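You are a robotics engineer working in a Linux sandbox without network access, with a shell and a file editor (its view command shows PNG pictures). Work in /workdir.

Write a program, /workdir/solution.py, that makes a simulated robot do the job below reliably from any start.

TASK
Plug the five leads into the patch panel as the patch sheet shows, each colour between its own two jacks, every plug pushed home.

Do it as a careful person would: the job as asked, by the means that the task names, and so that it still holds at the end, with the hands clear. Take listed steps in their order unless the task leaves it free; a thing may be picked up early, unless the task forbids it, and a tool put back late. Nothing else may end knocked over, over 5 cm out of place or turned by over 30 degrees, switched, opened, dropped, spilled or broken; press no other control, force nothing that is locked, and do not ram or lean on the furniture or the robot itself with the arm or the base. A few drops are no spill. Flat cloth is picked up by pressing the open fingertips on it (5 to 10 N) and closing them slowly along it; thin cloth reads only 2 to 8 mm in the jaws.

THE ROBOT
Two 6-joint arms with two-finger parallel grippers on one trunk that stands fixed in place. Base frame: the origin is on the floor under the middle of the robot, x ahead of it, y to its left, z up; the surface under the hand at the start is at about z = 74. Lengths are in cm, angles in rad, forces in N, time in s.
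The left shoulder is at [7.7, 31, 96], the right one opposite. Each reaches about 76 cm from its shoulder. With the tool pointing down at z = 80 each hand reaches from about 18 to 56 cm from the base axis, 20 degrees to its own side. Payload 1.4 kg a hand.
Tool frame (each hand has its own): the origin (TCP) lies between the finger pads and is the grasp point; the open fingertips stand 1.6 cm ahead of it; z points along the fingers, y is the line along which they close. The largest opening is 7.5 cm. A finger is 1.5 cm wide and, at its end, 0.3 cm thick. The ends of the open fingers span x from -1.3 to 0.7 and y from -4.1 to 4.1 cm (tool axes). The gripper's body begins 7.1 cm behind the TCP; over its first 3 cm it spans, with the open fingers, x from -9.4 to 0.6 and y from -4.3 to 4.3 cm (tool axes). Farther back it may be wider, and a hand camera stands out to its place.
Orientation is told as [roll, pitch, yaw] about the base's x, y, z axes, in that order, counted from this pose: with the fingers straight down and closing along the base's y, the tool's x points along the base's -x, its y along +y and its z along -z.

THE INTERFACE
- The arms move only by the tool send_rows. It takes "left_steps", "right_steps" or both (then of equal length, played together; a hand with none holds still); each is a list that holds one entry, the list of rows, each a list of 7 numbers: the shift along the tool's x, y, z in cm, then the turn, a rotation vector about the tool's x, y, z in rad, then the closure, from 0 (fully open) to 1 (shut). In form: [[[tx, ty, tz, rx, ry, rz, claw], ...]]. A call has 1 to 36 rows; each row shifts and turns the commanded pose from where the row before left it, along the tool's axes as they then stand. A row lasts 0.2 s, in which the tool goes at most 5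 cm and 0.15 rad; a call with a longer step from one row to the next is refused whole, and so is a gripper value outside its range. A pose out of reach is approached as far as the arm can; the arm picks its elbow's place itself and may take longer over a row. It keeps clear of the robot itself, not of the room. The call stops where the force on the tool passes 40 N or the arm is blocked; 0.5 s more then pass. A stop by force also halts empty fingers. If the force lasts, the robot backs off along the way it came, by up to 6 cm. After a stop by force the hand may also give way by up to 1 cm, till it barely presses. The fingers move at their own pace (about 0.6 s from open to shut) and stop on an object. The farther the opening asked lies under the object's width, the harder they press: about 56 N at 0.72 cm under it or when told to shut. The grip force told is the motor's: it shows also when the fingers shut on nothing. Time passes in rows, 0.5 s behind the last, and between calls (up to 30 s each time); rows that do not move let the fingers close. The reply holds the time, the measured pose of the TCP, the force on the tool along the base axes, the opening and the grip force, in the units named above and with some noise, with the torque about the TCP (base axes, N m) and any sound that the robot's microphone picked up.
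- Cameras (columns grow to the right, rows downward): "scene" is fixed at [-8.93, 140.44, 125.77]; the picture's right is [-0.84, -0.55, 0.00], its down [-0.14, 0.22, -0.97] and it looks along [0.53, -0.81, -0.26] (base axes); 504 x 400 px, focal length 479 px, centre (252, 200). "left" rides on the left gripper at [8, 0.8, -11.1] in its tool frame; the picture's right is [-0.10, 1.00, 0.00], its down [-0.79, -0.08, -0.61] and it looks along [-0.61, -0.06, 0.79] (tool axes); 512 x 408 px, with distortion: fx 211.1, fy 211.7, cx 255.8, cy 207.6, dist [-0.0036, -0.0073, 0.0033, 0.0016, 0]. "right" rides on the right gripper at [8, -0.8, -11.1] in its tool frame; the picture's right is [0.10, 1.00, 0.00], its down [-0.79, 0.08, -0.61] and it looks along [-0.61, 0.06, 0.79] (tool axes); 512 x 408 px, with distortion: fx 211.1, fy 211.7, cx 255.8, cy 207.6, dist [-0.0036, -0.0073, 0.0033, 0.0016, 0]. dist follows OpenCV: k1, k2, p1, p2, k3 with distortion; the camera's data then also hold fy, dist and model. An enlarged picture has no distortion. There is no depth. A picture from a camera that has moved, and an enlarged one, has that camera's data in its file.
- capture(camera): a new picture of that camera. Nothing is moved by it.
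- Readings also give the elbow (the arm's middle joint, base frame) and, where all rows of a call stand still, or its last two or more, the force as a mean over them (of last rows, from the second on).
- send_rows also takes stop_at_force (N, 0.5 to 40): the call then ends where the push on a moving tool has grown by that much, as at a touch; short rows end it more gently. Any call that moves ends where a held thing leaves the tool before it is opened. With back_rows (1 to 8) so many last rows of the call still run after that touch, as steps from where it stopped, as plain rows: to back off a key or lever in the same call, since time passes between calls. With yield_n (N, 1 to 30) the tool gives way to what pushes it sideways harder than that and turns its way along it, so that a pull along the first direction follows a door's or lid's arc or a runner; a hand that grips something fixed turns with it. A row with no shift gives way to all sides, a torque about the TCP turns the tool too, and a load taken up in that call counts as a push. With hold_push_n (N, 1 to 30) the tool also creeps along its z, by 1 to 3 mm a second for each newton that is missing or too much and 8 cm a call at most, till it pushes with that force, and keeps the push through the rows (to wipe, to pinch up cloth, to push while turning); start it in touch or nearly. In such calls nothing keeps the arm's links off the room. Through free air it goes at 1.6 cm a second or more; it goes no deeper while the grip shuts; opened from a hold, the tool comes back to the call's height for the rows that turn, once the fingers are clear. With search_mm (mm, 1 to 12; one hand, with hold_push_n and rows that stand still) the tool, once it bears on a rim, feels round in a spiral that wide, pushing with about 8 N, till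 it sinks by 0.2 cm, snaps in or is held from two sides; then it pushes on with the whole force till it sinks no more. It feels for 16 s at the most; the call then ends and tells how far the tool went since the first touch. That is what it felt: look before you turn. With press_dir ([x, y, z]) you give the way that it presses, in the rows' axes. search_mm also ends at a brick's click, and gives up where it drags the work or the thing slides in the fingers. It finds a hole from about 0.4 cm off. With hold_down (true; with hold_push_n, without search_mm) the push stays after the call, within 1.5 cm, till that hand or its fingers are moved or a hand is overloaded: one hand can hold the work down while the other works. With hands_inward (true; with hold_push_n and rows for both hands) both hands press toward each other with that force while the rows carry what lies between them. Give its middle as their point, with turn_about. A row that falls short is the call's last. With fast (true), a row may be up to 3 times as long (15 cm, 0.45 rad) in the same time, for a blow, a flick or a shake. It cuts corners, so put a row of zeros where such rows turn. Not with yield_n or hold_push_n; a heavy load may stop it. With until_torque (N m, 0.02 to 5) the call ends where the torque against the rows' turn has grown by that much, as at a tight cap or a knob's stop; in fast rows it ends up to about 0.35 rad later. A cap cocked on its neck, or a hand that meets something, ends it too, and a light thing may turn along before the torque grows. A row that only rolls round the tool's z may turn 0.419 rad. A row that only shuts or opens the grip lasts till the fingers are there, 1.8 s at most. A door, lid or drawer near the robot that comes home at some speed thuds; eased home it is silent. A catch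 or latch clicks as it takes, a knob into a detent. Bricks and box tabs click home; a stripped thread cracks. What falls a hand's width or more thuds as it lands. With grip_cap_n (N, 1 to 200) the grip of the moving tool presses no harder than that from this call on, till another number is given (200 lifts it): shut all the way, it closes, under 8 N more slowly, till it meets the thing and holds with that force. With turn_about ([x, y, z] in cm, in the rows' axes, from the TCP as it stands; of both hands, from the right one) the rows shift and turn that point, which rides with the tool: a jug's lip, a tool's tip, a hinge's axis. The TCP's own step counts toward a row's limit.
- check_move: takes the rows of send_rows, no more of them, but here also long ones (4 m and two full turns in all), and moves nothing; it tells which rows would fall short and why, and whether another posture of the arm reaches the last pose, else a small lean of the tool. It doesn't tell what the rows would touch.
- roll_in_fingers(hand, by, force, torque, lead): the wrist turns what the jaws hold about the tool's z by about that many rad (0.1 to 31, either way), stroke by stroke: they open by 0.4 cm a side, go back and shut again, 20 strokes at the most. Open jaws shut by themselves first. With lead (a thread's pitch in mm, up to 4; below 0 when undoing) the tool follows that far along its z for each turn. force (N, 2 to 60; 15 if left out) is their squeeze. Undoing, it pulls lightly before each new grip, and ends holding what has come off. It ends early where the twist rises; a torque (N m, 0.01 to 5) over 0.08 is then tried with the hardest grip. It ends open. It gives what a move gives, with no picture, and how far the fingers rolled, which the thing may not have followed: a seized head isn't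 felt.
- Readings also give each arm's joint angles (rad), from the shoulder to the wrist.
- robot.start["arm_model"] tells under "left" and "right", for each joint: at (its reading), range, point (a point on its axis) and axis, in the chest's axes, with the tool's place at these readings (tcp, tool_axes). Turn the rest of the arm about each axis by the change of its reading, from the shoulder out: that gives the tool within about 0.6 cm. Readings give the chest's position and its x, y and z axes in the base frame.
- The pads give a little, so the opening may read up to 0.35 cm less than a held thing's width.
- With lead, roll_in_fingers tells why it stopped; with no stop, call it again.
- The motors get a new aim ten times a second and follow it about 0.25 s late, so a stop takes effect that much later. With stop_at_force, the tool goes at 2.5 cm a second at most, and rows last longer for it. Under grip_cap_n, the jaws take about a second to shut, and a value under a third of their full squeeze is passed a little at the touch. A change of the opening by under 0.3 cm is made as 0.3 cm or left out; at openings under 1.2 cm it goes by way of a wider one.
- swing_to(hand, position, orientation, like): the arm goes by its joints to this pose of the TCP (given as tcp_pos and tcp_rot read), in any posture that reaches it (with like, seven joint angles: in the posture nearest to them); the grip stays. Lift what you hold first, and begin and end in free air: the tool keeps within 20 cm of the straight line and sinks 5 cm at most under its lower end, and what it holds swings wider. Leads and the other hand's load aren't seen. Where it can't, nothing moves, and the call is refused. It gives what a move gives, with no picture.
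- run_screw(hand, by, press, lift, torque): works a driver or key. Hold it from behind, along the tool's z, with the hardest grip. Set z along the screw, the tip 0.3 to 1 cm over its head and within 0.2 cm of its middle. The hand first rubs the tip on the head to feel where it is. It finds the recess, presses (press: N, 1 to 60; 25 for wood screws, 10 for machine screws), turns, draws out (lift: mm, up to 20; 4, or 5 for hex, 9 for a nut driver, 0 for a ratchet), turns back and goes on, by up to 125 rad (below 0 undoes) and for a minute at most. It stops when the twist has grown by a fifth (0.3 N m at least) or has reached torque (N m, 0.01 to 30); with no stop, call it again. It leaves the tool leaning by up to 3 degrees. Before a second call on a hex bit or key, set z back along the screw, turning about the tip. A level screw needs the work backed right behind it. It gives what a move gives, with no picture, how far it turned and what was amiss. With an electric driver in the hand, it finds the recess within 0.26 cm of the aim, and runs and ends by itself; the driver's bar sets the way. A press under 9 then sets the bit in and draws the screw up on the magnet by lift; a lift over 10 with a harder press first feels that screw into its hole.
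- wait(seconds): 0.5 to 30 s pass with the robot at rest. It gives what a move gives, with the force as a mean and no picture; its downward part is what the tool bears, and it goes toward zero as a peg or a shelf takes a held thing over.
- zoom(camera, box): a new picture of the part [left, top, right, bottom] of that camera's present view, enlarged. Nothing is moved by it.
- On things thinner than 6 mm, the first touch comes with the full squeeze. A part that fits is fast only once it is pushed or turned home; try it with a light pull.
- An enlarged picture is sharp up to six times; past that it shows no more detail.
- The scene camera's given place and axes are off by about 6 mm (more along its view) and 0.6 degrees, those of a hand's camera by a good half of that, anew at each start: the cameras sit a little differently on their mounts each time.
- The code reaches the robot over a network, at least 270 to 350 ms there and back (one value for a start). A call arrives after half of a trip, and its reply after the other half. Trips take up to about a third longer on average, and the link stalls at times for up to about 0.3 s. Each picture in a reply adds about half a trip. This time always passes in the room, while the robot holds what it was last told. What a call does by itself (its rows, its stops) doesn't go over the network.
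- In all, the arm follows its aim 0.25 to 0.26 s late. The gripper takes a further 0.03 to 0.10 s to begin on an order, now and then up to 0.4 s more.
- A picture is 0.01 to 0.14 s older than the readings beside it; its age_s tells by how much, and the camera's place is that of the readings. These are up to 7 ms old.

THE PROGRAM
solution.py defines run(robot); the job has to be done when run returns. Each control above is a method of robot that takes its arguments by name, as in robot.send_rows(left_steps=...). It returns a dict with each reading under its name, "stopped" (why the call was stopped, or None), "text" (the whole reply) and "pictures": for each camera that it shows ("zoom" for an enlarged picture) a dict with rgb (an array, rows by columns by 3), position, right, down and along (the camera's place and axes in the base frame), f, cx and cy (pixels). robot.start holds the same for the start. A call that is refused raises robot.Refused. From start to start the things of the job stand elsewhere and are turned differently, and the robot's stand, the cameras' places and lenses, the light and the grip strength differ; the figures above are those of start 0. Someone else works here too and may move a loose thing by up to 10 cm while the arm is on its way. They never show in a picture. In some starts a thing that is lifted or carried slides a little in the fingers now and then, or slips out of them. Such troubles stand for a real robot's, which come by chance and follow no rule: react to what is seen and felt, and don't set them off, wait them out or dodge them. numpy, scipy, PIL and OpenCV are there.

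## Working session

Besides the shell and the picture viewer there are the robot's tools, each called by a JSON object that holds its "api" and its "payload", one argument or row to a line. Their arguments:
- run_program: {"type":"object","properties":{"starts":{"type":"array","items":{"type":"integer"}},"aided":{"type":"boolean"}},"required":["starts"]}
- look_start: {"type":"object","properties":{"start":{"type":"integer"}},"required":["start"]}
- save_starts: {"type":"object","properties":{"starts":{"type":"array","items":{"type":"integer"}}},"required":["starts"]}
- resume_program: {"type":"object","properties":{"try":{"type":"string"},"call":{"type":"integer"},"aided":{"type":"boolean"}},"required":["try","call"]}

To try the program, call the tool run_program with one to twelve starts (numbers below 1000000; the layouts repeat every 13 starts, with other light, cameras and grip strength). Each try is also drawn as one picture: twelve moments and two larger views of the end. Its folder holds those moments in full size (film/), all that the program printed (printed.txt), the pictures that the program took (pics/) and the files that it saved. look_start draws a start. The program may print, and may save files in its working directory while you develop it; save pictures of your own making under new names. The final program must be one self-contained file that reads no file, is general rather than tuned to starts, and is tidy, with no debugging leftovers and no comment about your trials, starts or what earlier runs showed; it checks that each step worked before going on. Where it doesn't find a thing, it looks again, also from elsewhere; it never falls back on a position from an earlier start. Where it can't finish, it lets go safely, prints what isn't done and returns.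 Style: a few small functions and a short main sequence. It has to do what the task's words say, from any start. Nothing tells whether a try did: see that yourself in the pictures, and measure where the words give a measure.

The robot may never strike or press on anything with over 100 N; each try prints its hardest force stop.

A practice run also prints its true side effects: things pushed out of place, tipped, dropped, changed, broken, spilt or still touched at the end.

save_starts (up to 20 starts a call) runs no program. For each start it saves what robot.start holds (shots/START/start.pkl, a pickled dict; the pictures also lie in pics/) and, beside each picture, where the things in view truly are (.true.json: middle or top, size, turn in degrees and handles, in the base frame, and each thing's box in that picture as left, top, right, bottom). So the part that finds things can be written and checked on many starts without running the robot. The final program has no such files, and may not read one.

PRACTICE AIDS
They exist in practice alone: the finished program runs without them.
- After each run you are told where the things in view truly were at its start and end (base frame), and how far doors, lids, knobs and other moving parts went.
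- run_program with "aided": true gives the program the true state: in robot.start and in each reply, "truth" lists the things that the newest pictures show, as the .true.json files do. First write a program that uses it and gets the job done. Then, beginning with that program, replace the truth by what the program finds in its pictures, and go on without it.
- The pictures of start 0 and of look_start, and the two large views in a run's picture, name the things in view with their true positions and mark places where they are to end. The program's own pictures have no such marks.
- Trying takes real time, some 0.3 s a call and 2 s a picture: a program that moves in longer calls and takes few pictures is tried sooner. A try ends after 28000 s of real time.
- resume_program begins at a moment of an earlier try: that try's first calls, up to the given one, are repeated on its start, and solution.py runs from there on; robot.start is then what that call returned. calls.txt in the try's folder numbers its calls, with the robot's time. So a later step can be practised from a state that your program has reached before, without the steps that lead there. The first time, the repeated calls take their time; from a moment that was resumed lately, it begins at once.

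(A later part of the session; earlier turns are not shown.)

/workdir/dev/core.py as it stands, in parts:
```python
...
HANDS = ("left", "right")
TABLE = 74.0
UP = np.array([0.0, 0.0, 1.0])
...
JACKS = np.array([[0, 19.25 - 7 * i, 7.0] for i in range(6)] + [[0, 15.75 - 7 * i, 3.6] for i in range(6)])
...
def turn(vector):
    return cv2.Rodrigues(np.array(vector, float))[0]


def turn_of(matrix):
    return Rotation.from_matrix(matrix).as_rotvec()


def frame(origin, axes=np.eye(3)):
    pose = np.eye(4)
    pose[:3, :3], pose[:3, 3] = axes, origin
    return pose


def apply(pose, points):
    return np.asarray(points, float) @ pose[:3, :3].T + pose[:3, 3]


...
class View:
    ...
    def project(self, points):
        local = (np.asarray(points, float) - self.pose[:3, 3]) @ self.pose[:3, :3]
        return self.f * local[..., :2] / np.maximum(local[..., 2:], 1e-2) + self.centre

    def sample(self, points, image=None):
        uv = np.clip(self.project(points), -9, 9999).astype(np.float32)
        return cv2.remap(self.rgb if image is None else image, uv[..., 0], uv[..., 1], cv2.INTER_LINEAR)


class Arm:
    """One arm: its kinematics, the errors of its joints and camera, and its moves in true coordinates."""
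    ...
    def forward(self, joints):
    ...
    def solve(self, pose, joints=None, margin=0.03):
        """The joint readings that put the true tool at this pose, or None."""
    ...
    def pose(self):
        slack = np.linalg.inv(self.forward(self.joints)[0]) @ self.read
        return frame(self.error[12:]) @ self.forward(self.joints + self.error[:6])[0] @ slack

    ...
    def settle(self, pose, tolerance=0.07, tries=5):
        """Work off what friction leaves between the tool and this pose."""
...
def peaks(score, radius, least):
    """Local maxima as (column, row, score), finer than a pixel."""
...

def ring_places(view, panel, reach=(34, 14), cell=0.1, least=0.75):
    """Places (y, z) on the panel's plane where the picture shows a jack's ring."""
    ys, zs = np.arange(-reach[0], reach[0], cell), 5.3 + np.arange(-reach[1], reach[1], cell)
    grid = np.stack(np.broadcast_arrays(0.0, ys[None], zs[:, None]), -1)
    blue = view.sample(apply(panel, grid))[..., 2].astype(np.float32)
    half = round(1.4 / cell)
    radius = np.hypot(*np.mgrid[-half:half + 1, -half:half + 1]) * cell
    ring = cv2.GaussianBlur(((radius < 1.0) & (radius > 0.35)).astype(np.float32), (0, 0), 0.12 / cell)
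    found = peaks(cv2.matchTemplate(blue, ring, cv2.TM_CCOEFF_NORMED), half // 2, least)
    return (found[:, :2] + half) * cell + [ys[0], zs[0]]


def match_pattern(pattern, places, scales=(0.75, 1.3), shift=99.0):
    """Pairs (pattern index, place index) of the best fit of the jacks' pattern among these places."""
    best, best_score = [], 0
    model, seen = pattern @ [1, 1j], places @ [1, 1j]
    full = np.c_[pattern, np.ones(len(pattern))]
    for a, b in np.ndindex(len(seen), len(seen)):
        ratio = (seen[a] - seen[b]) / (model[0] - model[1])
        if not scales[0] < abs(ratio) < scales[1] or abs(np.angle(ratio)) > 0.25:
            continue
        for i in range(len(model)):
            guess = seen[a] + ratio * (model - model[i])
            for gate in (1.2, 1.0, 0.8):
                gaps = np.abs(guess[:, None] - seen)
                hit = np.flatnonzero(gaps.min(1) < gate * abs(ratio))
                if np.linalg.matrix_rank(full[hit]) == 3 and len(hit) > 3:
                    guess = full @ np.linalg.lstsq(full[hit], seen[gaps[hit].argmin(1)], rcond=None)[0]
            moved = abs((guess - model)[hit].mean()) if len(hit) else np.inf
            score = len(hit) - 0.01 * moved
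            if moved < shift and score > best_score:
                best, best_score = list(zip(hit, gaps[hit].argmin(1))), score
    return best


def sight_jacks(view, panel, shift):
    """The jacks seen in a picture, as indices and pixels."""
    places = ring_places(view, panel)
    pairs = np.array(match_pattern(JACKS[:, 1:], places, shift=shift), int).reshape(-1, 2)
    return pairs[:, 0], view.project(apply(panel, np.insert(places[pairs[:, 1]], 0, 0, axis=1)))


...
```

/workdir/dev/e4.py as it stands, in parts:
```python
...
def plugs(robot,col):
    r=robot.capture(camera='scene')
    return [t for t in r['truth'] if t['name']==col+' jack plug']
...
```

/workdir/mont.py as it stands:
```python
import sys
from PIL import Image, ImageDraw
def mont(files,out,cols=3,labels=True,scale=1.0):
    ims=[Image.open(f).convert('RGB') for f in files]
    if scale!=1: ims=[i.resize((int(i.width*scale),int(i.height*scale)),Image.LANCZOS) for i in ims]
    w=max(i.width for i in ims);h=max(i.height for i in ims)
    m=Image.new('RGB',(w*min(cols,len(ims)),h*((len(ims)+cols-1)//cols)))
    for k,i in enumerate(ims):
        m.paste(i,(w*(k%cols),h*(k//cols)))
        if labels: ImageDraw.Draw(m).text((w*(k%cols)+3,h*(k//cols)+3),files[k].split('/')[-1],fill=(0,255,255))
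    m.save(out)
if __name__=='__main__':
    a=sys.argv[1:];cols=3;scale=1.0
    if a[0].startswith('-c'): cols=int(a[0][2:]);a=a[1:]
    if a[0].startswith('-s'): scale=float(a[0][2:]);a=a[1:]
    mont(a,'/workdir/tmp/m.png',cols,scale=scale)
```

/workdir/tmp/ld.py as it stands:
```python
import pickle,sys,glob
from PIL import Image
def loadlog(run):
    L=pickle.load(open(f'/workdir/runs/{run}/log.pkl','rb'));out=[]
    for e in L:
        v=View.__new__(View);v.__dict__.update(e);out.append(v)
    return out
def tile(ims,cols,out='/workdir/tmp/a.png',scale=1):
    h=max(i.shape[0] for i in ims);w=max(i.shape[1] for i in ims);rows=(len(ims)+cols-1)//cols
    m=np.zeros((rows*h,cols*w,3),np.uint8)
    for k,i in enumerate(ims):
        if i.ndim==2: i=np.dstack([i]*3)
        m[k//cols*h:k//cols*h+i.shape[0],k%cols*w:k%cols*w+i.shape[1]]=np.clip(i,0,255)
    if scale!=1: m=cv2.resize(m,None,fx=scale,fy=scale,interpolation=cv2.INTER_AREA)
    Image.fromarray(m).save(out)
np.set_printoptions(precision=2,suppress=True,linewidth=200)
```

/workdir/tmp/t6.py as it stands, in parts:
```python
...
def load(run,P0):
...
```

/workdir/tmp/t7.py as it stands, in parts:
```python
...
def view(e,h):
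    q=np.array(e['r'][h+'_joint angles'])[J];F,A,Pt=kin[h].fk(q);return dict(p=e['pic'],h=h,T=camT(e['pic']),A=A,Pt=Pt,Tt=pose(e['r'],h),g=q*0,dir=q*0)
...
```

View /workdir/tmp/m.png

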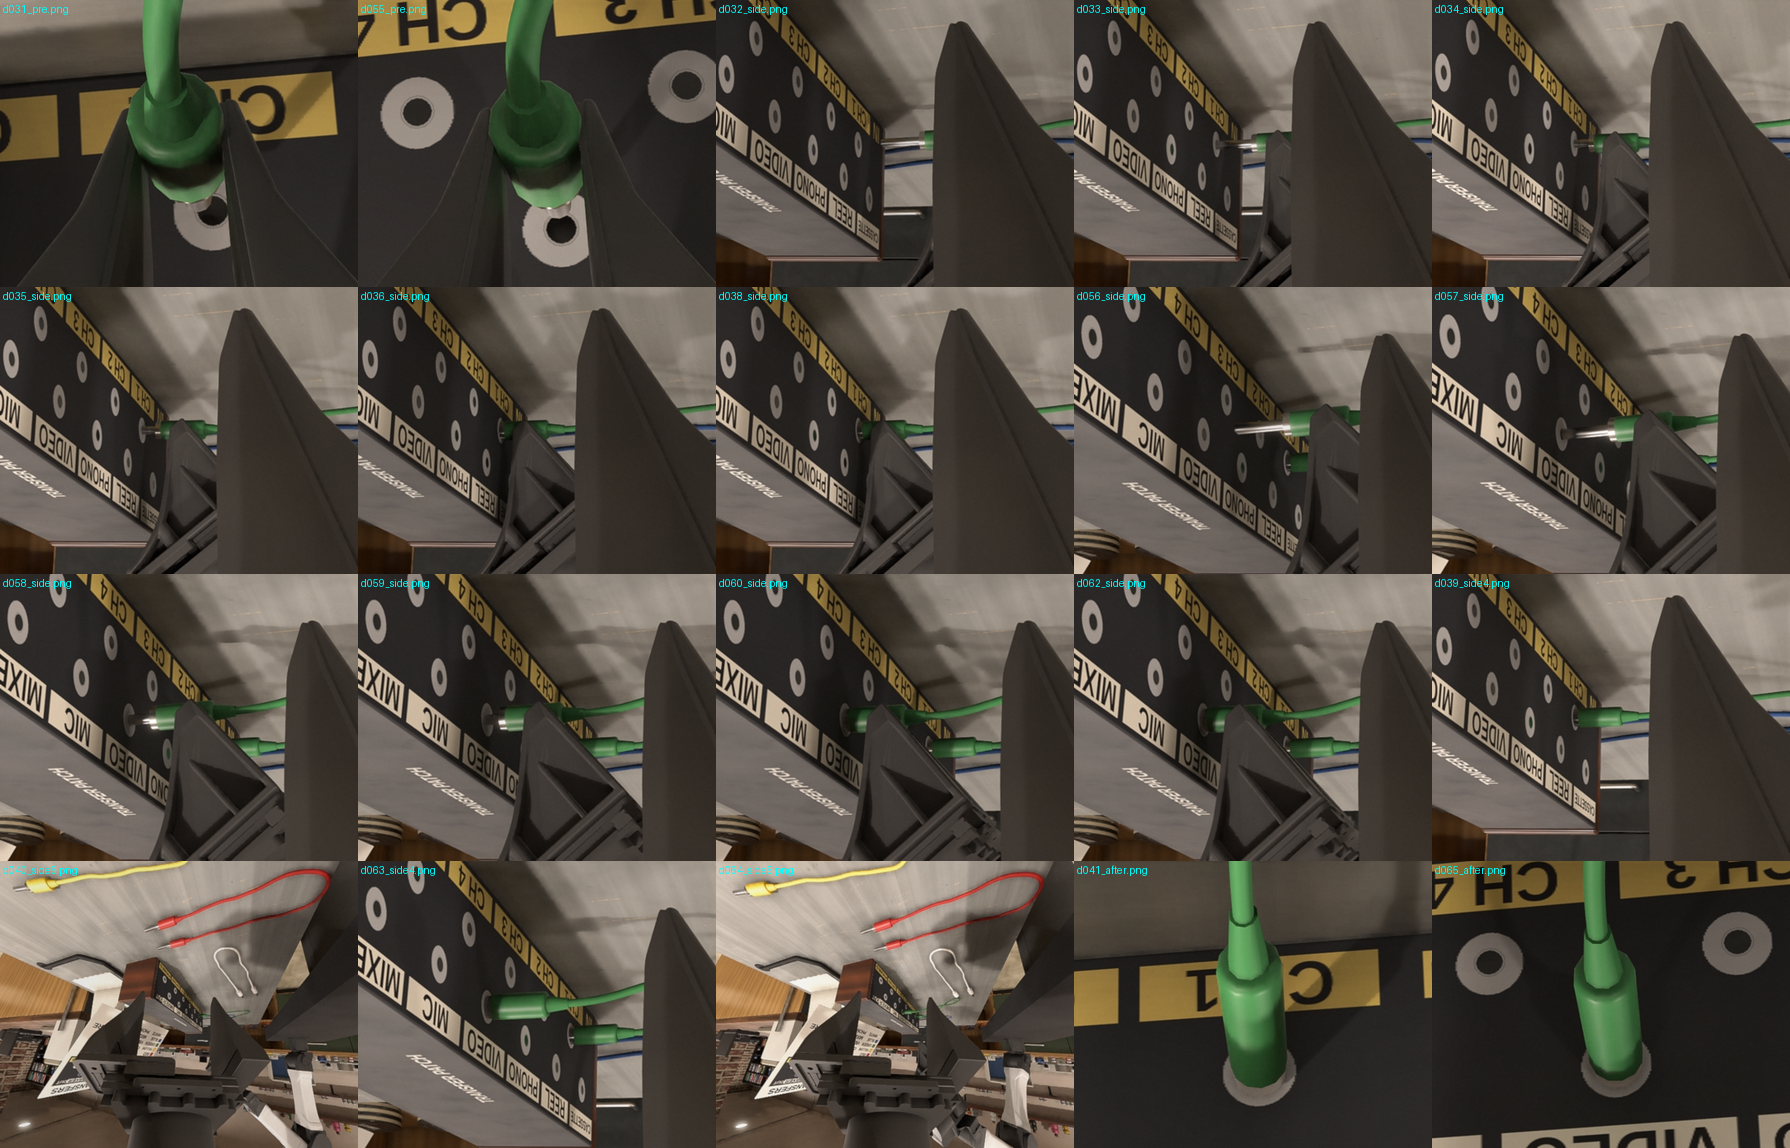

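```bash
cd /workdir
cat > tmp/t16.py <<'E'
exec(open('dev/core.py').read());exec(open('dev/see.py').read());exec(open('tmp/ld.py').read())
class Rb: pass
rb=Rb();rb.start=pickle.load(open('shots/0/start.pkl','rb'))
L,R=[Arm(rb,h) for h in HANDS]
np.set_printoptions(precision=1,formatter={'float':lambda v:'%6.1f'%v})
for run in ('010',):
  M=[m for m in pickle.load(open(f'runs/{run}_start0/moves.pkl','rb')) if m['side']=='left']
  last=None
  for m in M:
    slack=np.linalg.inv(L.forward(m['joints'])[0])@m['read']
    qc=L.solve(m['command']@np.linalg.inv(slack),m['joints'],margin=0)
    if last is not None and (np.linalg.norm(m['force'])<4) and (m['t']<118 or 150<m['t']<208): print('%.1f'%m['t'],'dc',np.clip((qc-last[0])*1e3,-999,999),'dq',np.clip((m['joints']-last[1])*1e3,-999,999),'lag',(qc-m['joints'])*1e3)
    last=qc,m['joints']
E
python3 tmp/t16.py
```

```text
6.0 dc [ 999.0  142.2  173.2 -552.0  576.6  999.0] dq [ 999.0  127.0  189.0 -555.0  560.0  999.0] lag [   0.5    7.4   -8.4   -4.3   10.2    5.9]
11.3 dc [-542.3 -402.1  454.6 -221.8 -847.5 -864.7] dq [-536.0 -379.0  440.0 -232.0 -829.0 -852.0] lag [  -1.4   -9.1    3.3   10.3   -5.3   -1.5]
17.2 dc [-253.8 -297.2   91.2   48.1 -229.2 -663.3] dq [-249.0 -275.0   91.0   45.0 -220.0 -657.0] lag [  -2.3   -9.6  -13.2    8.7   -2.9   -1.2]
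20.0 dc [ -37.9 -285.3  428.0 -557.2 -470.0 -148.6] dq [ -35.0 -287.0  414.0 -546.0 -466.0 -149.0] lag [  -5.2   -7.9    0.8   -2.5   -6.8   -0.8]
22.9 dc [-362.3 -443.0  471.8  -23.6 -138.2 -863.4] dq [-361.0 -441.0  462.0  -19.0 -135.0 -860.0] lag [  -6.5  -10.0   10.6   -7.2  -10.0   -4.2]
25.6 dc [ 296.8  592.9   37.3 -733.1  517.9  742.4] dq [ 289.0  567.0   61.0 -740.0  503.0  736.0] lag [   1.3   16.0  -13.1   -0.2    4.9    2.2]
28.6 dc [ -58.2  -22.6 -270.0  884.1 -400.0   65.4] dq [ -54.0  -21.0 -265.0  874.0 -391.0   67.0] lag [  -2.9   14.4  -18.1    9.9   -4.1    0.6]
31.4 dc [  54.3 -282.5 -110.8  139.3  173.8   26.0] dq [  51.0 -263.0 -113.0  141.0  167.0   24.0] lag [   0.3   -5.0  -16.0    8.2    2.7    2.6]
34.5 dc [-999.0 -222.7   93.0  142.0 -374.9 -999.0] dq [-999.0 -233.0   85.0  149.0 -368.0 -999.0] lag [  -2.4    5.3   -7.9    1.3   -4.3   -0.8]
69.7 dc [ 372.2  714.4 -537.3   51.5  197.7  339.3] dq [ 368.0  700.0 -523.0   38.0  189.0  333.0] lag [   1.8   19.7  -22.2   14.8    4.5    5.5]
78.8 dc [  90.4 -237.1  854.4 -999.0 -102.7  244.4] dq [  88.0 -213.0  822.0 -999.0 -102.0  243.0] lag [   4.2   -4.4   10.2   -8.8    3.7    6.9]
79.8 dc [   3.9   -3.8   10.1   -9.2    3.8    7.7] dq [   2.0   -1.0    8.0   -2.0    2.0    2.0] lag [   6.0   -7.2   12.3  -16.0    5.5   12.5]
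80.9 dc [   1.6   -3.1    2.8   -5.4    1.4    3.7] dq [   5.0    0.0    6.0  -10.0    2.0   10.0] lag [   2.7  -10.3    9.0  -11.4    4.9    6.2]
82.0 dc [  -4.2   -1.3   -4.1    3.6   -2.2   -4.8] dq [  -2.0    0.0    3.0   -7.0   -2.0   -2.0] lag [   0.5  -11.5    1.9   -0.9    4.7    3.4]
83.9 dc [  -0.7  169.0   25.7 -183.8   -0.1   -1.5] dq [  -2.0  148.0   23.0 -180.0    0.0   -1.0] lag [   1.7    9.4    4.6   -4.7    4.5    2.9]
85.0 dc [   3.1    9.9    4.3   -6.8    4.1    3.3] dq [   4.0   10.0    3.0   -9.0    7.0    5.0] lag [   0.8    9.4    5.9   -2.4    1.6    1.2]
86.0 dc [  -2.7   -0.6    1.9    4.0   -2.8   -3.2] dq [  -2.0    0.0    4.0   -1.0    0.0   -2.0] lag [   0.2    8.7    3.8    2.6   -1.2    0.0]
87.9 dc [   6.4   48.4  -11.4  -36.8    6.7    7.5] dq [   2.0   49.0    0.0  -35.0    0.0    2.0] lag [   4.6    8.1   -7.6    0.7    5.4    5.6]
88.9 dc [  -0.1   -0.2   -9.8   -0.9    1.9    4.4] dq [   5.0    0.0  -12.0    0.0    9.0    7.0] lag [  -0.5    7.9   -5.4   -0.2   -1.6    3.0]
90.0 dc [  -4.6    0.1    2.2   -1.7   -4.0   -3.0] dq [  -2.0    0.0    0.0    0.0    0.0   -2.0] lag [  -3.1    8.0   -3.2   -1.8   -5.6    2.0]
91.0 dc [  -0.2   -0.9    2.5   -2.6   -5.4   -0.6] dq [  -3.0    0.0    0.0   -9.0   -9.0    0.0] lag [  -0.3    7.0   -0.7    4.6   -1.9    1.4]
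92.6 dc [  -1.8   68.9    5.6  -76.5    1.9    0.4] dq [   0.0   63.0    1.0  -63.0    2.0    0.0] lag [  -2.1   12.9    3.8   -9.0   -2.0    1.8]
94.8 dc [   0.4   -0.3   -2.1    4.7   -3.0   -1.3] dq [   0.0    0.0    0.0    0.0    0.0    0.0] lag [  -1.7   12.6    1.8   -4.2   -5.0    0.5]
97.0 dc [   2.7 -237.0  -41.6  267.1    6.4    1.0] dq [   0.0 -209.0  -33.0  262.0    0.0    0.0] lag [   1.0  -15.4   -6.9    0.8    1.4    1.5]
99.1 dc [-185.6 -504.6  398.3  161.9 -195.9 -251.5] dq [-180.0 -506.0  386.0  154.0 -189.0 -248.0] lag [  -4.6  -14.0    5.4    8.7   -5.5   -2.0]
103.8 dc [ 976.9  485.5 -141.1 -344.4  623.8  768.7] dq [ 974.0  464.0 -124.0 -346.0  624.0  768.0] lag [  -1.7    7.5  -11.7   10.3   -5.6   -1.3]
105.0 dc [  -2.2    7.8  -11.9    8.9   -5.8   -0.4] dq [  -2.0    9.0  -11.0    9.0   -6.0   -3.0] lag [  -1.9    6.3  -12.6   10.2   -5.4    1.2]
106.1 dc [  -0.2    0.7   -2.2    1.7    0.6    3.9] dq [   0.0    3.0   -3.0    0.0    0.0    0.0] lag [  -2.1    4.0  -11.8   11.9   -4.8    5.1]
112.5 dc [  -9.0    7.1  -15.1    4.2   -6.1   -4.1] dq [  -9.0    5.0  -17.0   10.0   -8.0   -2.0] lag [  -2.1    6.1   -9.9    6.1   -2.9    3.0]
113.7 dc [  -8.3   13.5  -18.4    3.5   -2.0   -6.0] dq [  -7.0   14.0  -18.0    0.0   -2.0   -3.0] lag [  -3.4    5.6  -10.3    9.6   -2.9    0.1]
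114.9 dc [  -8.7   10.1  -18.8    6.2   -6.2  -10.8] dq [  -5.0   12.0  -19.0    7.0   -2.0   -7.0] lag [  -7.2    3.7  -10.1    8.8   -7.2   -3.8]
116.3 dc [ -11.8   11.4  -19.3    7.1   -8.7  -11.4] dq [ -14.0   11.0  -21.0   12.0   -3.0  -11.0] lag [  -5.0    4.0   -8.4    3.9  -12.8   -4.2]
152.9 dc [-834.1  580.7 -915.4  999.0 -255.8 -774.5] dq [-850.0  506.0 -862.0  999.0 -302.0 -749.0] lag [  -0.5   74.6  -70.4   59.3    1.5  -15.6]
162.6 dc [ 164.3 -451.2  999.0 -999.0  385.3  866.0] dq [ 166.0 -410.0  999.0 -999.0  393.0  856.0] lag [  -2.2   33.3  -25.8   48.3   -6.1   -5.7]
163.7 dc [  -2.3   32.0  -23.7   45.7   -9.1   -9.2] dq [   0.0   33.0  -16.0   42.0    4.0    0.0] lag [  -4.5   32.4  -33.4   52.0  -19.3  -14.8]
164.7 dc [  -2.1    3.4   -8.5    3.2  -11.8   -5.7] dq [   2.0    4.0  -15.0   12.0   -6.0   -4.0] lag [  -8.5   31.7  -26.9   43.2  -25.1  -16.5]
165.8 dc [  -3.2   -1.9    5.9   -7.0   -6.2    0.6] dq [  -5.0   -2.0    0.0    0.0  -14.0   -3.0] lag [  -6.7   31.8  -21.0   36.2  -17.3  -12.9]
167.8 dc [   1.5  163.4   80.6 -296.1   18.9    5.3] dq [   1.0  173.0   71.0 -305.0   14.0    5.0] lag [  -6.2   22.3  -11.4   45.1  -12.4  -12.6]
168.9 dc [  -4.2   22.2  -13.0   45.7  -12.7  -15.3] dq [  -1.0   24.0   -1.0   36.0   -3.0   -9.0] lag [  -9.4   20.5  -23.3   54.8  -22.1  -19.0]
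169.9 dc [  -4.1   -1.4  -13.2   12.6   -5.5   -1.7] dq [  -4.0    0.0  -13.0   16.0   -5.0   -7.0] lag [  -9.4   19.1  -23.5   51.4  -22.6  -13.7]
171.1 dc [   0.5   -2.3   -0.3   -2.3   -3.0    5.3] dq [   0.0    0.0   -3.0    2.0   -4.0    2.0] lag [  -9.0   16.8  -20.8   47.1  -21.6  -10.3]
172.9 dc [   2.3   39.5    8.7  -51.9    4.6    7.9] dq [   0.0   33.0    2.0  -51.0    0.0    7.0] lag [  -6.6   23.3  -14.2   46.2  -17.0   -9.4]
173.9 dc [  -0.5    6.9    9.5   -4.7    1.0   -3.7] dq [   0.0    9.0    5.0   -3.0    0.0   -2.0] lag [  -7.1   21.2   -9.7   44.5  -16.0  -11.2]
175.0 dc [   0.5   -2.3    3.6   -0.8    2.8   -0.9] dq [   0.0    0.0    3.0   -2.0    0.0    0.0] lag [  -6.6   18.9   -9.0   45.6  -13.2  -12.1]
176.0 dc [   0.8   -2.0    0.5    2.6    4.1   -0.8] dq [   2.0    0.0    0.0    2.0    2.0    0.0] lag [  -7.8   16.9   -8.6   46.2  -11.1  -12.9]
179.9 dc [   0.0   -0.8   -2.2    5.8    1.1    0.3] dq [   0.0    2.0    3.0   -6.0   14.0   -5.0] lag [  -4.6   23.8  -10.3   42.1  -23.7   -5.6]
182.1 dc [   4.7 -310.3  -45.7  297.5   21.6    5.2] dq [   7.0 -298.0  -21.0  287.0    9.0    7.0] lag [  -6.9   11.5  -35.0   52.6  -11.2   -7.3]
184.6 dc [-283.8 -260.9  101.8  122.9 -699.9 -877.9] dq [-284.0 -273.0  114.0  110.0 -700.0 -862.0] lag [  -6.7   23.6  -47.3   65.5  -11.1  -23.2]
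190.5 dc [ 999.0  707.7 -749.7  188.7  869.3  999.0] dq [ 999.0  737.0 -793.0  217.0  906.0  999.0] lag [   2.0   -5.7   -3.9   37.1  -47.8   15.2]
191.6 dc [   2.4   -7.6   -0.7   31.3  -47.9   10.0] dq [   2.0   -2.0   -5.0   35.0  -46.0    4.0] lag [   2.4  -11.2    0.3   33.4  -49.6   21.2]
192.6 dc [  -0.4   -5.9    4.0    0.7   -2.8   10.6] dq [   0.0    0.0    0.0    0.0    0.0   10.0] lag [   2.0  -17.1    4.4   34.1  -52.4   21.8]
193.7 dc [   1.0   -5.1    4.2    1.0   -2.0    0.5] dq [   2.0    0.0    0.0    0.0   -3.0    0.0] lag [   1.0  -22.3    8.6   35.0  -51.4   22.3]
194.8 dc [  -1.4   -6.5    3.9   -0.3    0.9    0.6] dq [  -2.0   -2.0    4.0    0.0    0.0    0.0] lag [   1.6  -26.8    8.5   34.8  -50.5   22.9]
195.9 dc [  -0.6   -3.7   -1.5    2.5    1.4    1.3] dq [  -2.0    0.0    0.0    2.0    0.0    0.0] lag [   3.0  -30.5    7.0   35.3  -49.1   24.2]
202.6 dc [  -8.0    5.9  -15.8    1.3   -2.2   -6.7] dq [  -2.0    0.0   -7.0    3.0    0.0   -3.0] lag [  -3.0  -24.7   -1.8   33.5  -51.3   20.5]
203.9 dc [ -13.7   15.2  -23.9   -1.0   -8.4  -14.6] dq [ -15.0    0.0  -23.0    0.0  -11.0  -13.0] lag [  -1.6   -9.4   -2.6   32.5  -48.7   18.9]
205.2 dc [  -7.9   24.9  -18.7    0.2   -2.4  -12.8] dq [  -6.0   21.0  -21.0    5.0    0.0   -7.0] lag [  -3.5   -5.6   -0.3   27.8  -51.1   13.1]
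206.5 dc [ -10.6   15.5  -12.6   -3.1   -6.7  -12.7] dq [ -12.0   13.0   -5.0   -3.0   -3.0  -10.0] lag [  -2.1   -3.0   -8.0   27.7  -54.8   10.4]
```

```bash
cd /workdir
python3 mont.py -c2 -s1.5 runs/007_start{2,6,8,10}/d022_sheet.png
```

```text
(no output)
```

View /workdir/tmp/m.png

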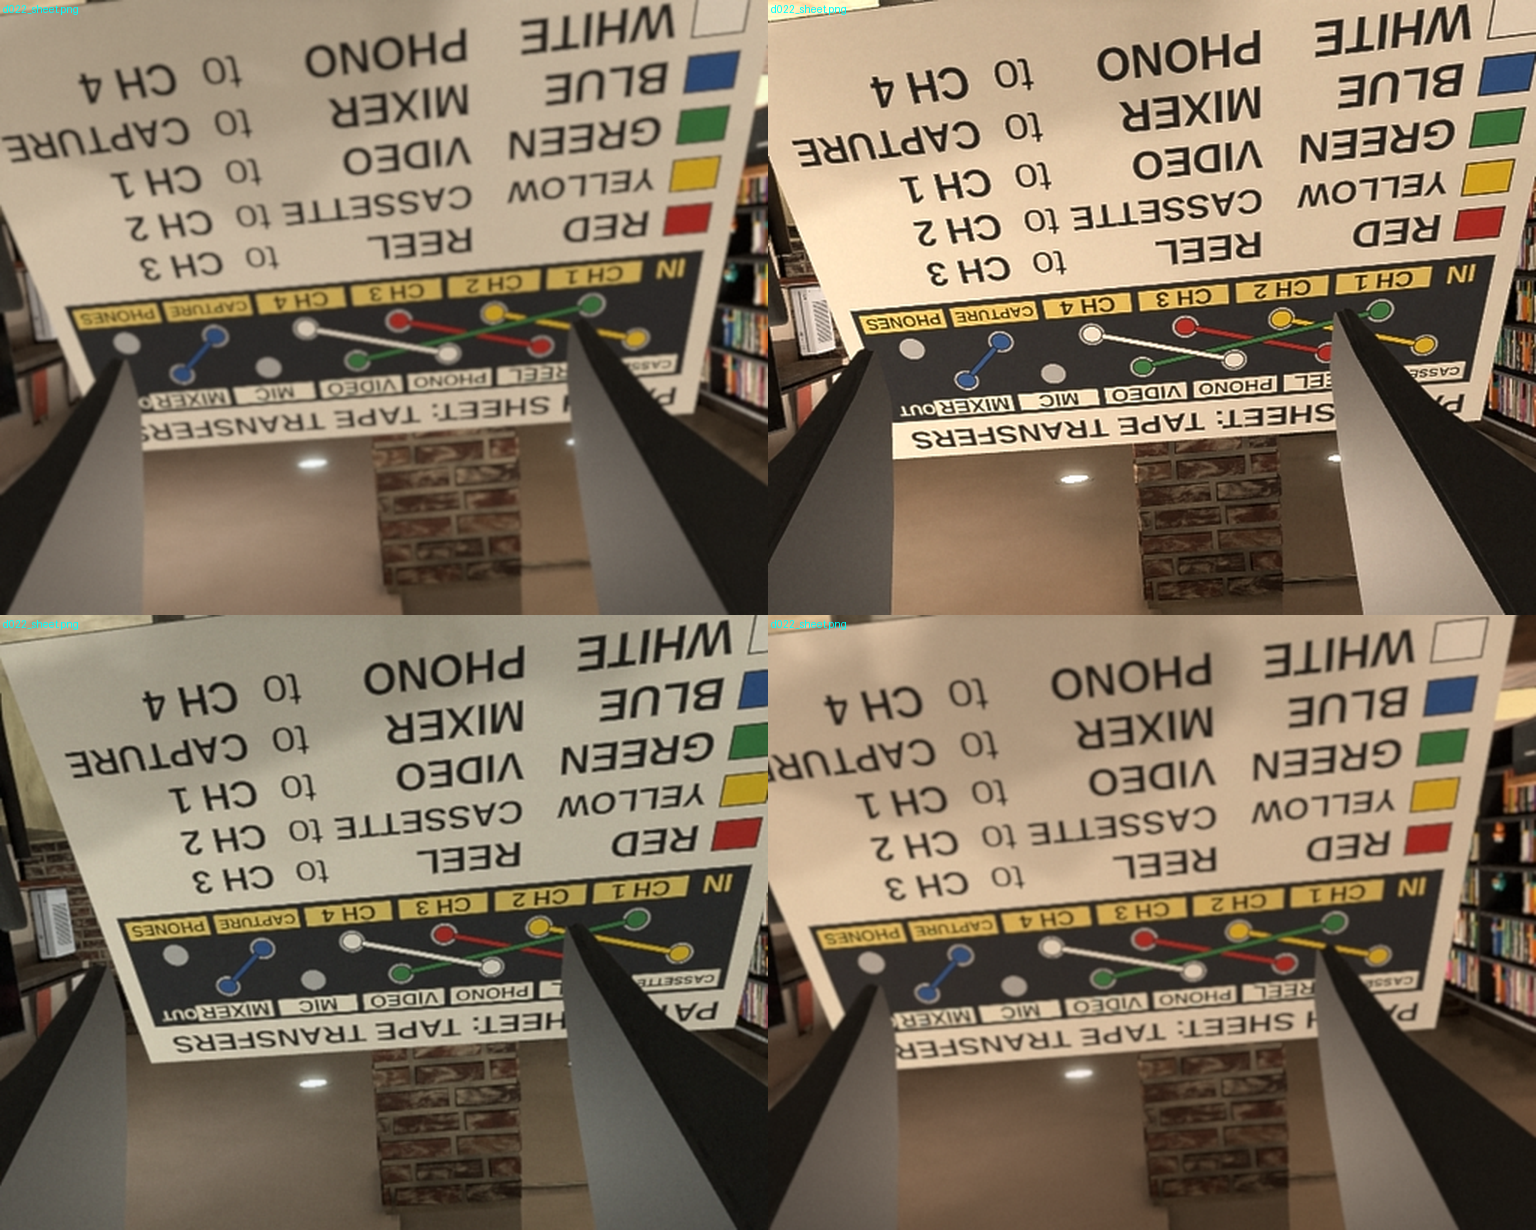

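```bash
cd /workdir; python3 - <<'E'
s=open('dev/core.py').read()
i=s.index('def ring_places');j=s.index('def match_pattern')
s=s[:i]+'''def upright_grid(plane, ys, zs):
    """Points on the plane x = 0 of this frame, in rows of equal z."""
    return apply(plane, np.stack(np.broadcast_arrays(0.0, ys[None], zs[:, None]), -1))


def round_marks(view, plane, image, radii, least, cell=0.1):
    """Places (y, z) on an upright plane where the image shows a light ring between these radii."""
    ys, zs = np.arange(-34, 34, cell), np.arange(-9, 19, cell)
    flat = view.sample(upright_grid(plane, ys, zs), image).astype(np.float32)
    half = round(1.4 * radii[1] / cell)
    radius = np.hypot(*np.mgrid[-half:half + 1, -half:half + 1]) * cell
    ring = cv2.GaussianBlur(((radius >= radii[0]) & (radius < radii[1])).astype(np.float32), (0, 0), 0.12 / cell)
    found = peaks(cv2.matchTemplate(flat, ring, cv2.TM_CCOEFF_NORMED), half // 2, least)
    return (found[:, :2] + half) * cell + [ys[0], zs[0]]


'''+s[j:]
s=s.replace("places = ring_places(view, panel)","places = round_marks(view, panel, view.rgb[..., 2].copy(), (0.35, 1.0), 0.75)")
open('dev/core.py','w').write(s)
E
cat > tmp/t17.py <<'E'
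exec(open('dev/core.py').read());exec(open('dev/see.py').read());exec(open('tmp/ld.py').read())
ims=[]
for run in ('2','6','8','10'):
    L=loadlog('007_start'+run);v=[v for v in L if v.tag=='sheet'][0]
    plane=v.panel@frame([30,0,23])
    flat=v.sample(upright_grid(plane,np.arange(-34,34,.1),np.arange(-9,19,.1)))
    pl=round_marks(v,plane,v.rgb.max(2),(0,.8),.6)
    pairs=match_pattern(JACKS[:,1:]*[.85,.7],pl);print(len(pl),len(pairs))
    for p in pl: cv2.circle(flat,(int((p[0]+34)*10),int((p[1]+9)*10)),12,(255,0,255))
    print(np.array([pl[b] for a,b in pairs]).T)
    for a,b in pairs: print(a,v.sample(apply(plane,[[np.r_[0,pl[b]]]]))[0,0],end=' ')
    ims.append(flat[::-1,::-1])
tile(ims,2)
E
python3 tmp/t17.py
```

```text
37 12
[[ 17.66  11.34   5.11  -1.12  -7.12 -13.1   14.84   8.3    1.93  -4.34 -10.47 -16.6 ]
 [  7.07   7.02   6.96   6.93   6.89   6.83   4.6    4.58   4.54   4.53   4.52   4.5 ]]
0 [199 158  33] 1 [153  40  30] 2 [205 189 169] 3 [ 57 105  55] 4 [157 149 136] 5 [ 48  74 114] 6 [ 56 105  55] 7 [192 153  30] 8 [156  40  31] 9 [209 194 174] 10 [ 47  73 114] 11 [158 151 140] 31 12
[[ 19.28  12.84   6.68   0.42  -5.62 -11.63  16.47   9.89   3.49  -2.8   -8.94 -15.1 ]
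 [  7.39   7.36   7.32   7.29   7.26   7.23   4.85   4.84   4.84   4.83   4.82   4.8 ]]
0 [211 162  32] 1 [171  43  34] 2 [233 211 182] 3 [ 66 119  61] 4 [188 173 156] 5 [ 62  91 137] 6 [ 62 111  58] 7 [218 168  34] 8 [180  47  37] 9 [245 223 194] 10 [ 60  88 132] 11 [200 183 165] 29 11
[[ 17.87  11.44   5.19  -0.99  -7.02 -13.03  13.87   7.48   1.12  -5.13 -11.28]
 [  4.57   4.54   4.49   4.45   4.43   4.39   2.78   2.75   2.72   2.7    2.68]]
0 [51 98 54] 1 [183 152  33] 2 [148  40  34] 3 [197 192 174] 4 [ 45  75 117] 5 [155 151 142] 6 [179 157  80] 7 [183 160  82] 8 [186 164  84] 9 [180 157  85] 10 [180 163  99] 34 12
[[ 16.11   9.93   3.77  -2.41  -8.43 -14.47  13.37   6.96   0.65  -5.62 -11.76 -17.97]
 [  7.2    7.16   7.09   7.07   7.01   6.94   4.79   4.75   4.7    4.67   4.64   4.59]]
0 [195 149  29] 1 [161  41  31] 2 [215 192 166] 3 [ 61 107  55] 4 [166 151 136] 5 [ 55  80 119] 6 [ 57 101  51] 7 [206 157  32] 8 [166  42  33] 9 [221 199 172] 10 [ 54  78 117] 11 [175 160 144] 
```

View /workdir/tmp/a.png

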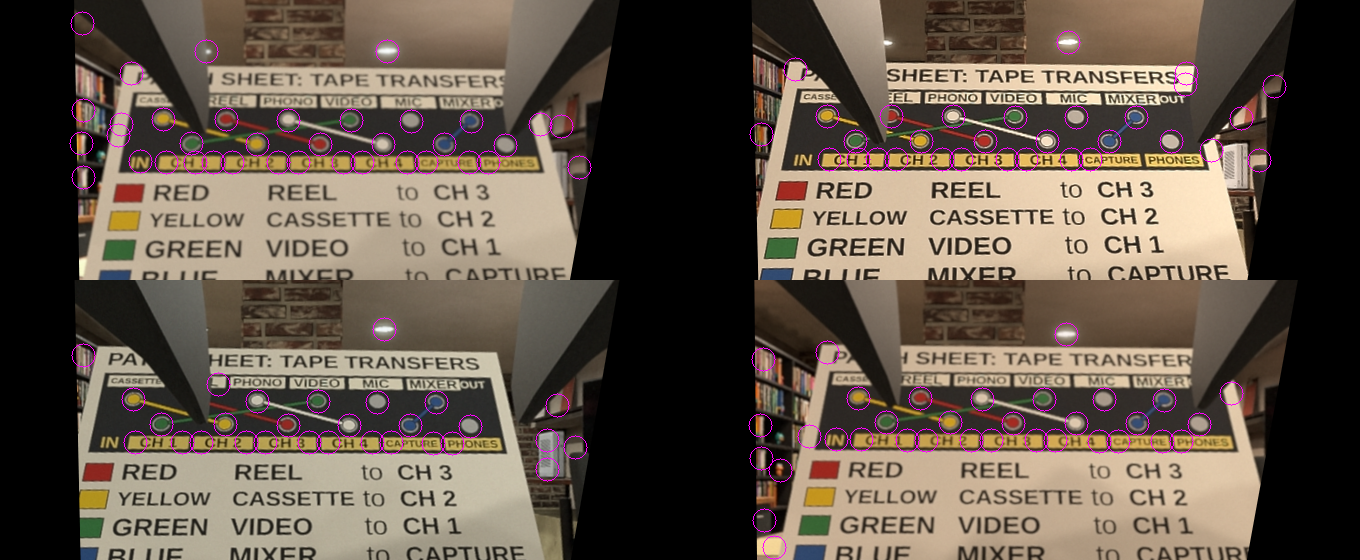

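```bash
cd /workdir; cp dev/see.py dev/see_old.py; cat > dev/see.py <<'E'


HUES = {"red": 0, "yellow": 50, "green": 130, "blue": 215}
COLOURS = [*HUES, "white"]
RADIUS, HALF_BODY, COLLAR, SHAFT = 0.75, 1.6, 2.0, 3.0
CELL = 0.2


def likeness(rgb, grey, colour):
    """How much each pixel looks like a lead of this colour; a lead stands out by about 0.3."""
    balanced = (rgb / (grey / grey.mean())).astype(np.float32) + 4
    if colour == "white":
        return np.log(balanced.min(-1))
    hue, saturation, value = np.moveaxis(cv2.cvtColor(balanced, cv2.COLOR_RGB2HSV), -1, 0)
    off = np.abs((hue - HUES[colour] + 180) % 360 - 180) / (18 if colour in ("red", "yellow") else 35)
    return np.minimum(saturation, 0.6) * np.clip(1.8 - off, 0, 1) * np.clip(value / 40, 0, 1)


def wiring_in(view, plane, least):
    """Each colour's two jacks as the sheet's diagram shows them, or None."""
    places = round_marks(view, plane, view.rgb.max(2), (0, 0.8), least)
    pairs = dict(match_pattern(JACKS[:, 1:] * [0.87, 0.68], places))
    if len(pairs) < len(JACKS):
        return None
    dots = apply(plane, [[np.r_[0, places[pairs[jack]]] for jack in range(len(JACKS))]])
    rgb = view.sample(dots, cv2.blur(view.rgb, (3, 3)))
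    wiring = {c: list(np.flatnonzero(likeness(rgb, view.arm.grey, c)[0] > 0.3)) for c in HUES}
    plain = [jack for jack in np.argsort(-likeness(rgb, view.arm.grey, "white")[0]) if jack not in sum(wiring.values(), [])]
    wiring["white"] = plain[:2]
    return wiring if all(len(jacks) == 2 for jacks in wiring.values()) else None


def ring_shift(view, jack, hole):
    """How far a jack's ring lies from this frame, along its face, judged by the half that faces up."""
    angles = np.linspace(-1.5, 1.5, 21)
    rays = np.stack([0 * angles, np.sin(angles), np.cos(angles)], -1)
    steps = np.arange(-0.8, 0.81, 0.04)
    shifts = upright_grid(np.eye(4), steps, steps).reshape(-1, 3)
    image = np.log(cv2.GaussianBlur(view.rgb.min(2), (0, 0), 1).astype(np.float32) + 10)
    score = 0
    for light, dark in [(0.92, 1.08)] + [(0.5, 0.3)] * hole:
        inner, outer = (view.sample(apply(jack, shifts[:, None] + r * rays), image) for r in (light, dark))
        score = score + np.tanh((inner - outer) / 0.5).mean(1) / (1 + hole)
    best = score > score.max() - 0.04
    return shifts[best].mean(0) if score.max() > 0.45 else np.zeros(3), score.max()


def plug_frame(x, y, z, yaw, rise=0.0):
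    """A plug's frame lies in the middle of its body, with x toward the tip."""
    return frame([x, y, z], turn(UP * yaw) @ turn([0, -rise, 0]))


def yaw_of(pose):
    return np.arctan2(pose[1, 0], pose[0, 0])


def unit(vectors):
    return vectors / np.linalg.norm(vectors, axis=-1, keepdims=True)


def outline(plugs, eye, flanks):
    """Points on the outline of these plugs' coloured part as seen from eye, and their outward directions."""
    yaw, rise = plugs[:, 3], plugs[:, 4]
    axis = np.stack([np.cos(yaw) * np.cos(rise), np.sin(yaw) * np.cos(rise), np.sin(rise)], -1)
    sight = eye - plugs[:, :3]
    ahead = (sight * axis).sum(1, keepdims=True)
    near = unit(sight - ahead * axis)
    side, onward = np.cross(axis, near), unit(np.cross(np.cross(sight, axis), sight))
    rim = RADIUS / np.linalg.norm(sight - ahead * axis, axis=1, keepdims=True)
    rear = np.where(ahead < -HALF_BODY, -near, near)
    points, normals = [], []
    for s in (-1, 1):
        for t, r in [(t, RADIUS) for t in np.linspace(-1.3, 1.4, 7)] + [(-2.2, 0.37), (-2.6, 0.32)] if flanks else []:
            points.append(t * axis + r * (s * np.sqrt(np.maximum(1 - rim ** 2, 0)) * side + rim * near))
            normals.append(s * side)
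        for a in (0.12, 0.4, 0.7, 1.0):
            points.append(HALF_BODY * axis + RADIUS * (np.cos(a) * near + s * np.sin(a) * side))
            normals.append(unit(onward + 0.5 * s * np.sin(a) * side))
        for a in (0.85, 1.0, 1.15) if flanks else (0.55, 0.8, 1.05, 1.3):
            points.append(-(HALF_BODY - 0.04) * axis + 0.69 * (np.cos(a) * rear + s * np.sin(a) * side))
            normals.append(unit(0.7 * s * side - onward))
    return plugs[:, None, :3] + np.stack(points, 1), np.stack(normals, 1)


def fit_plug(views, colour, guess, spread, flanks=True):
    """The plug near guess whose outline best suits the pictures, and how well (0 to 1).

    spread is the doubt along, across and above the plug and of its yaw and rise.
    """
    images = [cv2.GaussianBlur(likeness(v.rgb, v.arm.grey, colour), (0, 0), 0.7) for v in views]
    eyes = apply(np.linalg.inv(guess), [v.pose[:3, 3] for v in views])
    pixel = max(np.linalg.norm(eye) / v.f for eye, v in zip(eyes, views))

    def quality(steps, band):
        total = 0
        for view, eye, image in zip(views, eyes, images):
            points, normals = outline(steps * spread, eye, flanks)
            inner, outer = (view.sample(apply(guess, points + s * band * normals), image) for s in (-1, 1))
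            total = total + np.tanh((inner - outer) / 0.2).mean(1)
        return total / len(views)

    random, mean, cover = np.random.default_rng(0), np.zeros(5), np.eye(5)
    for band in np.geomspace(0.4 if flanks else 0.15, max(0.03, 1.2 * pixel), 14):
        steps = random.multivariate_normal(mean, cover, 600)
        best = steps[np.argsort((0.004 if flanks else 0.02) * (steps ** 2).sum(1) - quality(steps, band))[:50]]
        mean, cover = best.mean(0), 0.4 * cover + 1.1 * np.cov(best.T)
    return guess @ plug_frame(*mean * spread), quality(mean[None], max(0.12, 1.6 * pixel))[0]


def in_sight(view, points, panel, boxes):
    """Which points of the table the picture shows from well above, with none of the boxes in the way."""
    eye, uv, inverse = view.pose[:3, 3], view.project(points), np.linalg.inv(panel)
    seen = (uv > 1).all(-1) & (uv < np.array(view.rgb.shape[1::-1]) - 2).all(-1)
    seen &= eye[2] - points[..., 2] > 0.45 * np.linalg.norm(points - eye, axis=-1)
    start, sight = apply(inverse, eye), (points - eye) @ inverse[:3, :3].T + 1e-9
    for low, high in boxes:
        a, b = (low - start) / sight, (high - start) / sight
        seen &= np.minimum(a, b).max(-1) > np.minimum(np.maximum(a, b).min(-1), 1)
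    return seen


def top_view(view, grid, colour):
    """A map over grid of how surely a lead of this colour lies there (0 to 1)."""
    image = likeness(view.sample(grid), view.arm.grey, colour)
    if colour == "white":
        ground = cv2.morphologyEx(cv2.GaussianBlur(image, (0, 0), 1), cv2.MORPH_CLOSE, np.ones((5, 5)))
        ground = cv2.morphologyEx(ground, cv2.MORPH_OPEN, cv2.getStructuringElement(cv2.MORPH_ELLIPSE, (19, 19)))
        return np.clip((image - ground - 0.06) / 0.14, 0, 1)
    return np.clip((image - 0.15) / 0.17, 0, 1)


def plug_stencil(yaw):
    """Weights that respond to a plug's coloured part lying at this yaw, on the map."""
    y, x = np.mgrid[-22:23, -22:23] * CELL
    along, across = x * np.cos(yaw) + y * np.sin(yaw), np.abs(y * np.cos(yaw) - x * np.sin(yaw))
    parts = [(1.0, (np.abs(along) < 1.5) & (across < 0.7)), (0.3, (along < -1.9) & (along > -3.6) & (across < 0.25)),
             (-0.6, (np.abs(along) < 2.2) & (across > 1.2) & (across < 1.7)), (-0.4, (along > 2.3) & (along < 4) & (across < 0.8))]
    return sum(weight * part / part.sum() for weight, part in parts).astype(np.float32)


def fit_either_way(view, colour, guess):
    fits = [fit_plug([view], colour, guess @ plug_frame(0, 0, 0, flip), [0.6, 0.3, 0.05, 0.2, 0.04]) for flip in (0, np.pi)]
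    return max(fits, key=lambda fit: fit[1])


def spot_plugs(view, colour, panel, boxes):
    """What may be plugs of this colour lying on the table in a wide picture, the likeliest first."""
    xs, ys = np.arange(14, 70, CELL), panel[1, 3] + np.arange(-62, 62, CELL)
    grid = np.stack(np.broadcast_arrays(xs[None], ys[:, None], TABLE + RADIUS), -1)
    image = (top_view(view, grid, colour) * in_sight(view, grid, panel, boxes)).astype(np.float32)
    yaws = np.linspace(-np.pi, np.pi, 24, endpoint=False)
    scores = np.array([cv2.filter2D(image, -1, plug_stencil(yaw), borderType=cv2.BORDER_CONSTANT) for yaw in yaws])
    tops = sorted(peaks(scores.max(0), 4, 0.5), key=lambda peak: -peak[2])[:12]
    cells = [(round(row), round(column)) for column, row, _ in tops]
    fits = [fit_either_way(view, colour, plug_frame(*grid[cell], yaws[scores[(..., *cell)].argmax()])) for cell in cells]
    return [plug for plug, quality in sorted(fits, key=lambda fit: -fit[1]) if quality > 0.58]
E
cat > tmp/t18.py <<'E'
exec(open('dev/core.py').read());exec(open('dev/see.py').read());exec(open('tmp/ld.py').read())
class A: pass
def load(run):
    L=loadlog(run)
    for h in HANDS:
        a=A();a.grey=np.median([v for v in L if v.tag=='tips' and v.side==h][0].rgb[:200].reshape(-1,3),0)
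        for v in L:
            if getattr(v,'side',0)==h: v.arm=a
    return L
for run in ('2','6','8','10'):
    L=load('007_start'+run);v=[v for v in L if v.tag=='sheet'][0]
    print([wiring_in(v,v.panel@frame([30,0,23]),t) is not None for t in(.85,.8,.75,.7,.65,.6)],wiring_in(v,v.panel@frame([30,0,23]),.7))
ims=[]
for run in ('008','009','010'):
    for v in load(run+'_start0'):
        if v.tag in('pre','after'):
            im=v.rgb.copy();jack=v.panel@frame(JACKS[v.j]);sh,q=ring_shift(v,jack,v.tag=='pre');jack=jack@frame(sh)
            a=np.linspace(0,6.3,40)
            for r in (1,.4):
                for u in v.project(apply(jack,np.c_[0*a,r*np.sin(a),r*np.cos(a)])): cv2.circle(im,tuple(int(k) for k in u),1,(255,0,0))
            g=v.tool@np.linalg.inv(v.held) if v.tag=='pre' else jack@frame([-COLLAR,0,0])
            p,q2=fit_plug([v],'green',g,[.25,.15,.2,.01,.05],False) if v.tag=='pre' else fit_plug([v],'green',g,[.7,.1,.02,.02,.01])
            d=np.linalg.inv(g)@p;print(run,v.tag,sh,round(q,2),d[:3,3],turn_of(d[:3,:3]),round(q2,2),'tip',apply(np.linalg.inv(jack)@p,[5,0,0]))
            pts,_=outline(np.zeros((1,5)),apply(np.linalg.inv(p),v.pose[:3,3]),v.tag!='pre')
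            for u in v.project(apply(p,pts[0])): cv2.circle(im,tuple(int(k) for k in u),2,(255,0,255))
            for u in v.project(apply(p,np.c_[0*a+4.8,.3*np.sin(a),.3*np.cos(a)])): cv2.circle(im,tuple(int(k) for k in u),1,(0,255,255))
            ims.append(im)
tile(ims,4,scale=.9)
E
python3 tmp/t18.py
```

```text
[False, True, True, True, True, True] {'red': [np.int64(1), np.int64(8)], 'yellow': [np.int64(0), np.int64(7)], 'green': [np.int64(3), np.int64(6)], 'blue': [np.int64(5), np.int64(10)], 'white': [np.int64(9), np.int64(2)]}
[False, False, False, False, False, True] None
[False, False, False, False, False, False] None
[False, False, True, True, True, True] {'red': [np.int64(1), np.int64(8)], 'yellow': [np.int64(0), np.int64(7)], 'green': [np.int64(3), np.int64(6)], 'blue': [np.int64(5), np.int64(10)], 'white': [np.int64(9), np.int64(2)]}
008 pre [ 0.    0.22 -0.03] 0.76 [0.   0.   0.12] [ 0. -0.  0.] 0.89 tip [-1.61 -0.22  0.12]
009 pre [ 0.    0.2  -0.01] 0.8 [-0.05 -0.    0.07] [-0.  0.  0.] 0.93 tip [-1.62 -0.2  -0.02]
009 pre [ 0.    0.02 -0.03] 0.84 [ 0.   -0.01  0.04] [ 0.  0. -0.] 0.92 tip [-1.59 -0.08 -0.03]
010 pre [ 0.    0.21 -0.  ] 0.76 [-0.03  0.01  0.14] [-0.  0.  0.] 0.9 tip [-1.63 -0.22  0.09]
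010 after [ 0.   -0.11 -0.  ] 0.96 [ 0.09  0.02 -0.01] [ 0.    0.02 -0.  ] 0.97 tip [ 3.09  0.01 -0.09]
010 pre [0.   0.11 0.04] 0.87 [-0.03  0.04  0.08] [ 0. -0.  0.] 0.93 tip [-1.72  0.03 -0.22]
010 after [ 0.   -0.15  0.06] 0.96 [ 0.11  0.04 -0.01] [ 0.    0.02 -0.01] 0.98 tip [ 3.11 -0.   -0.1 ]
```

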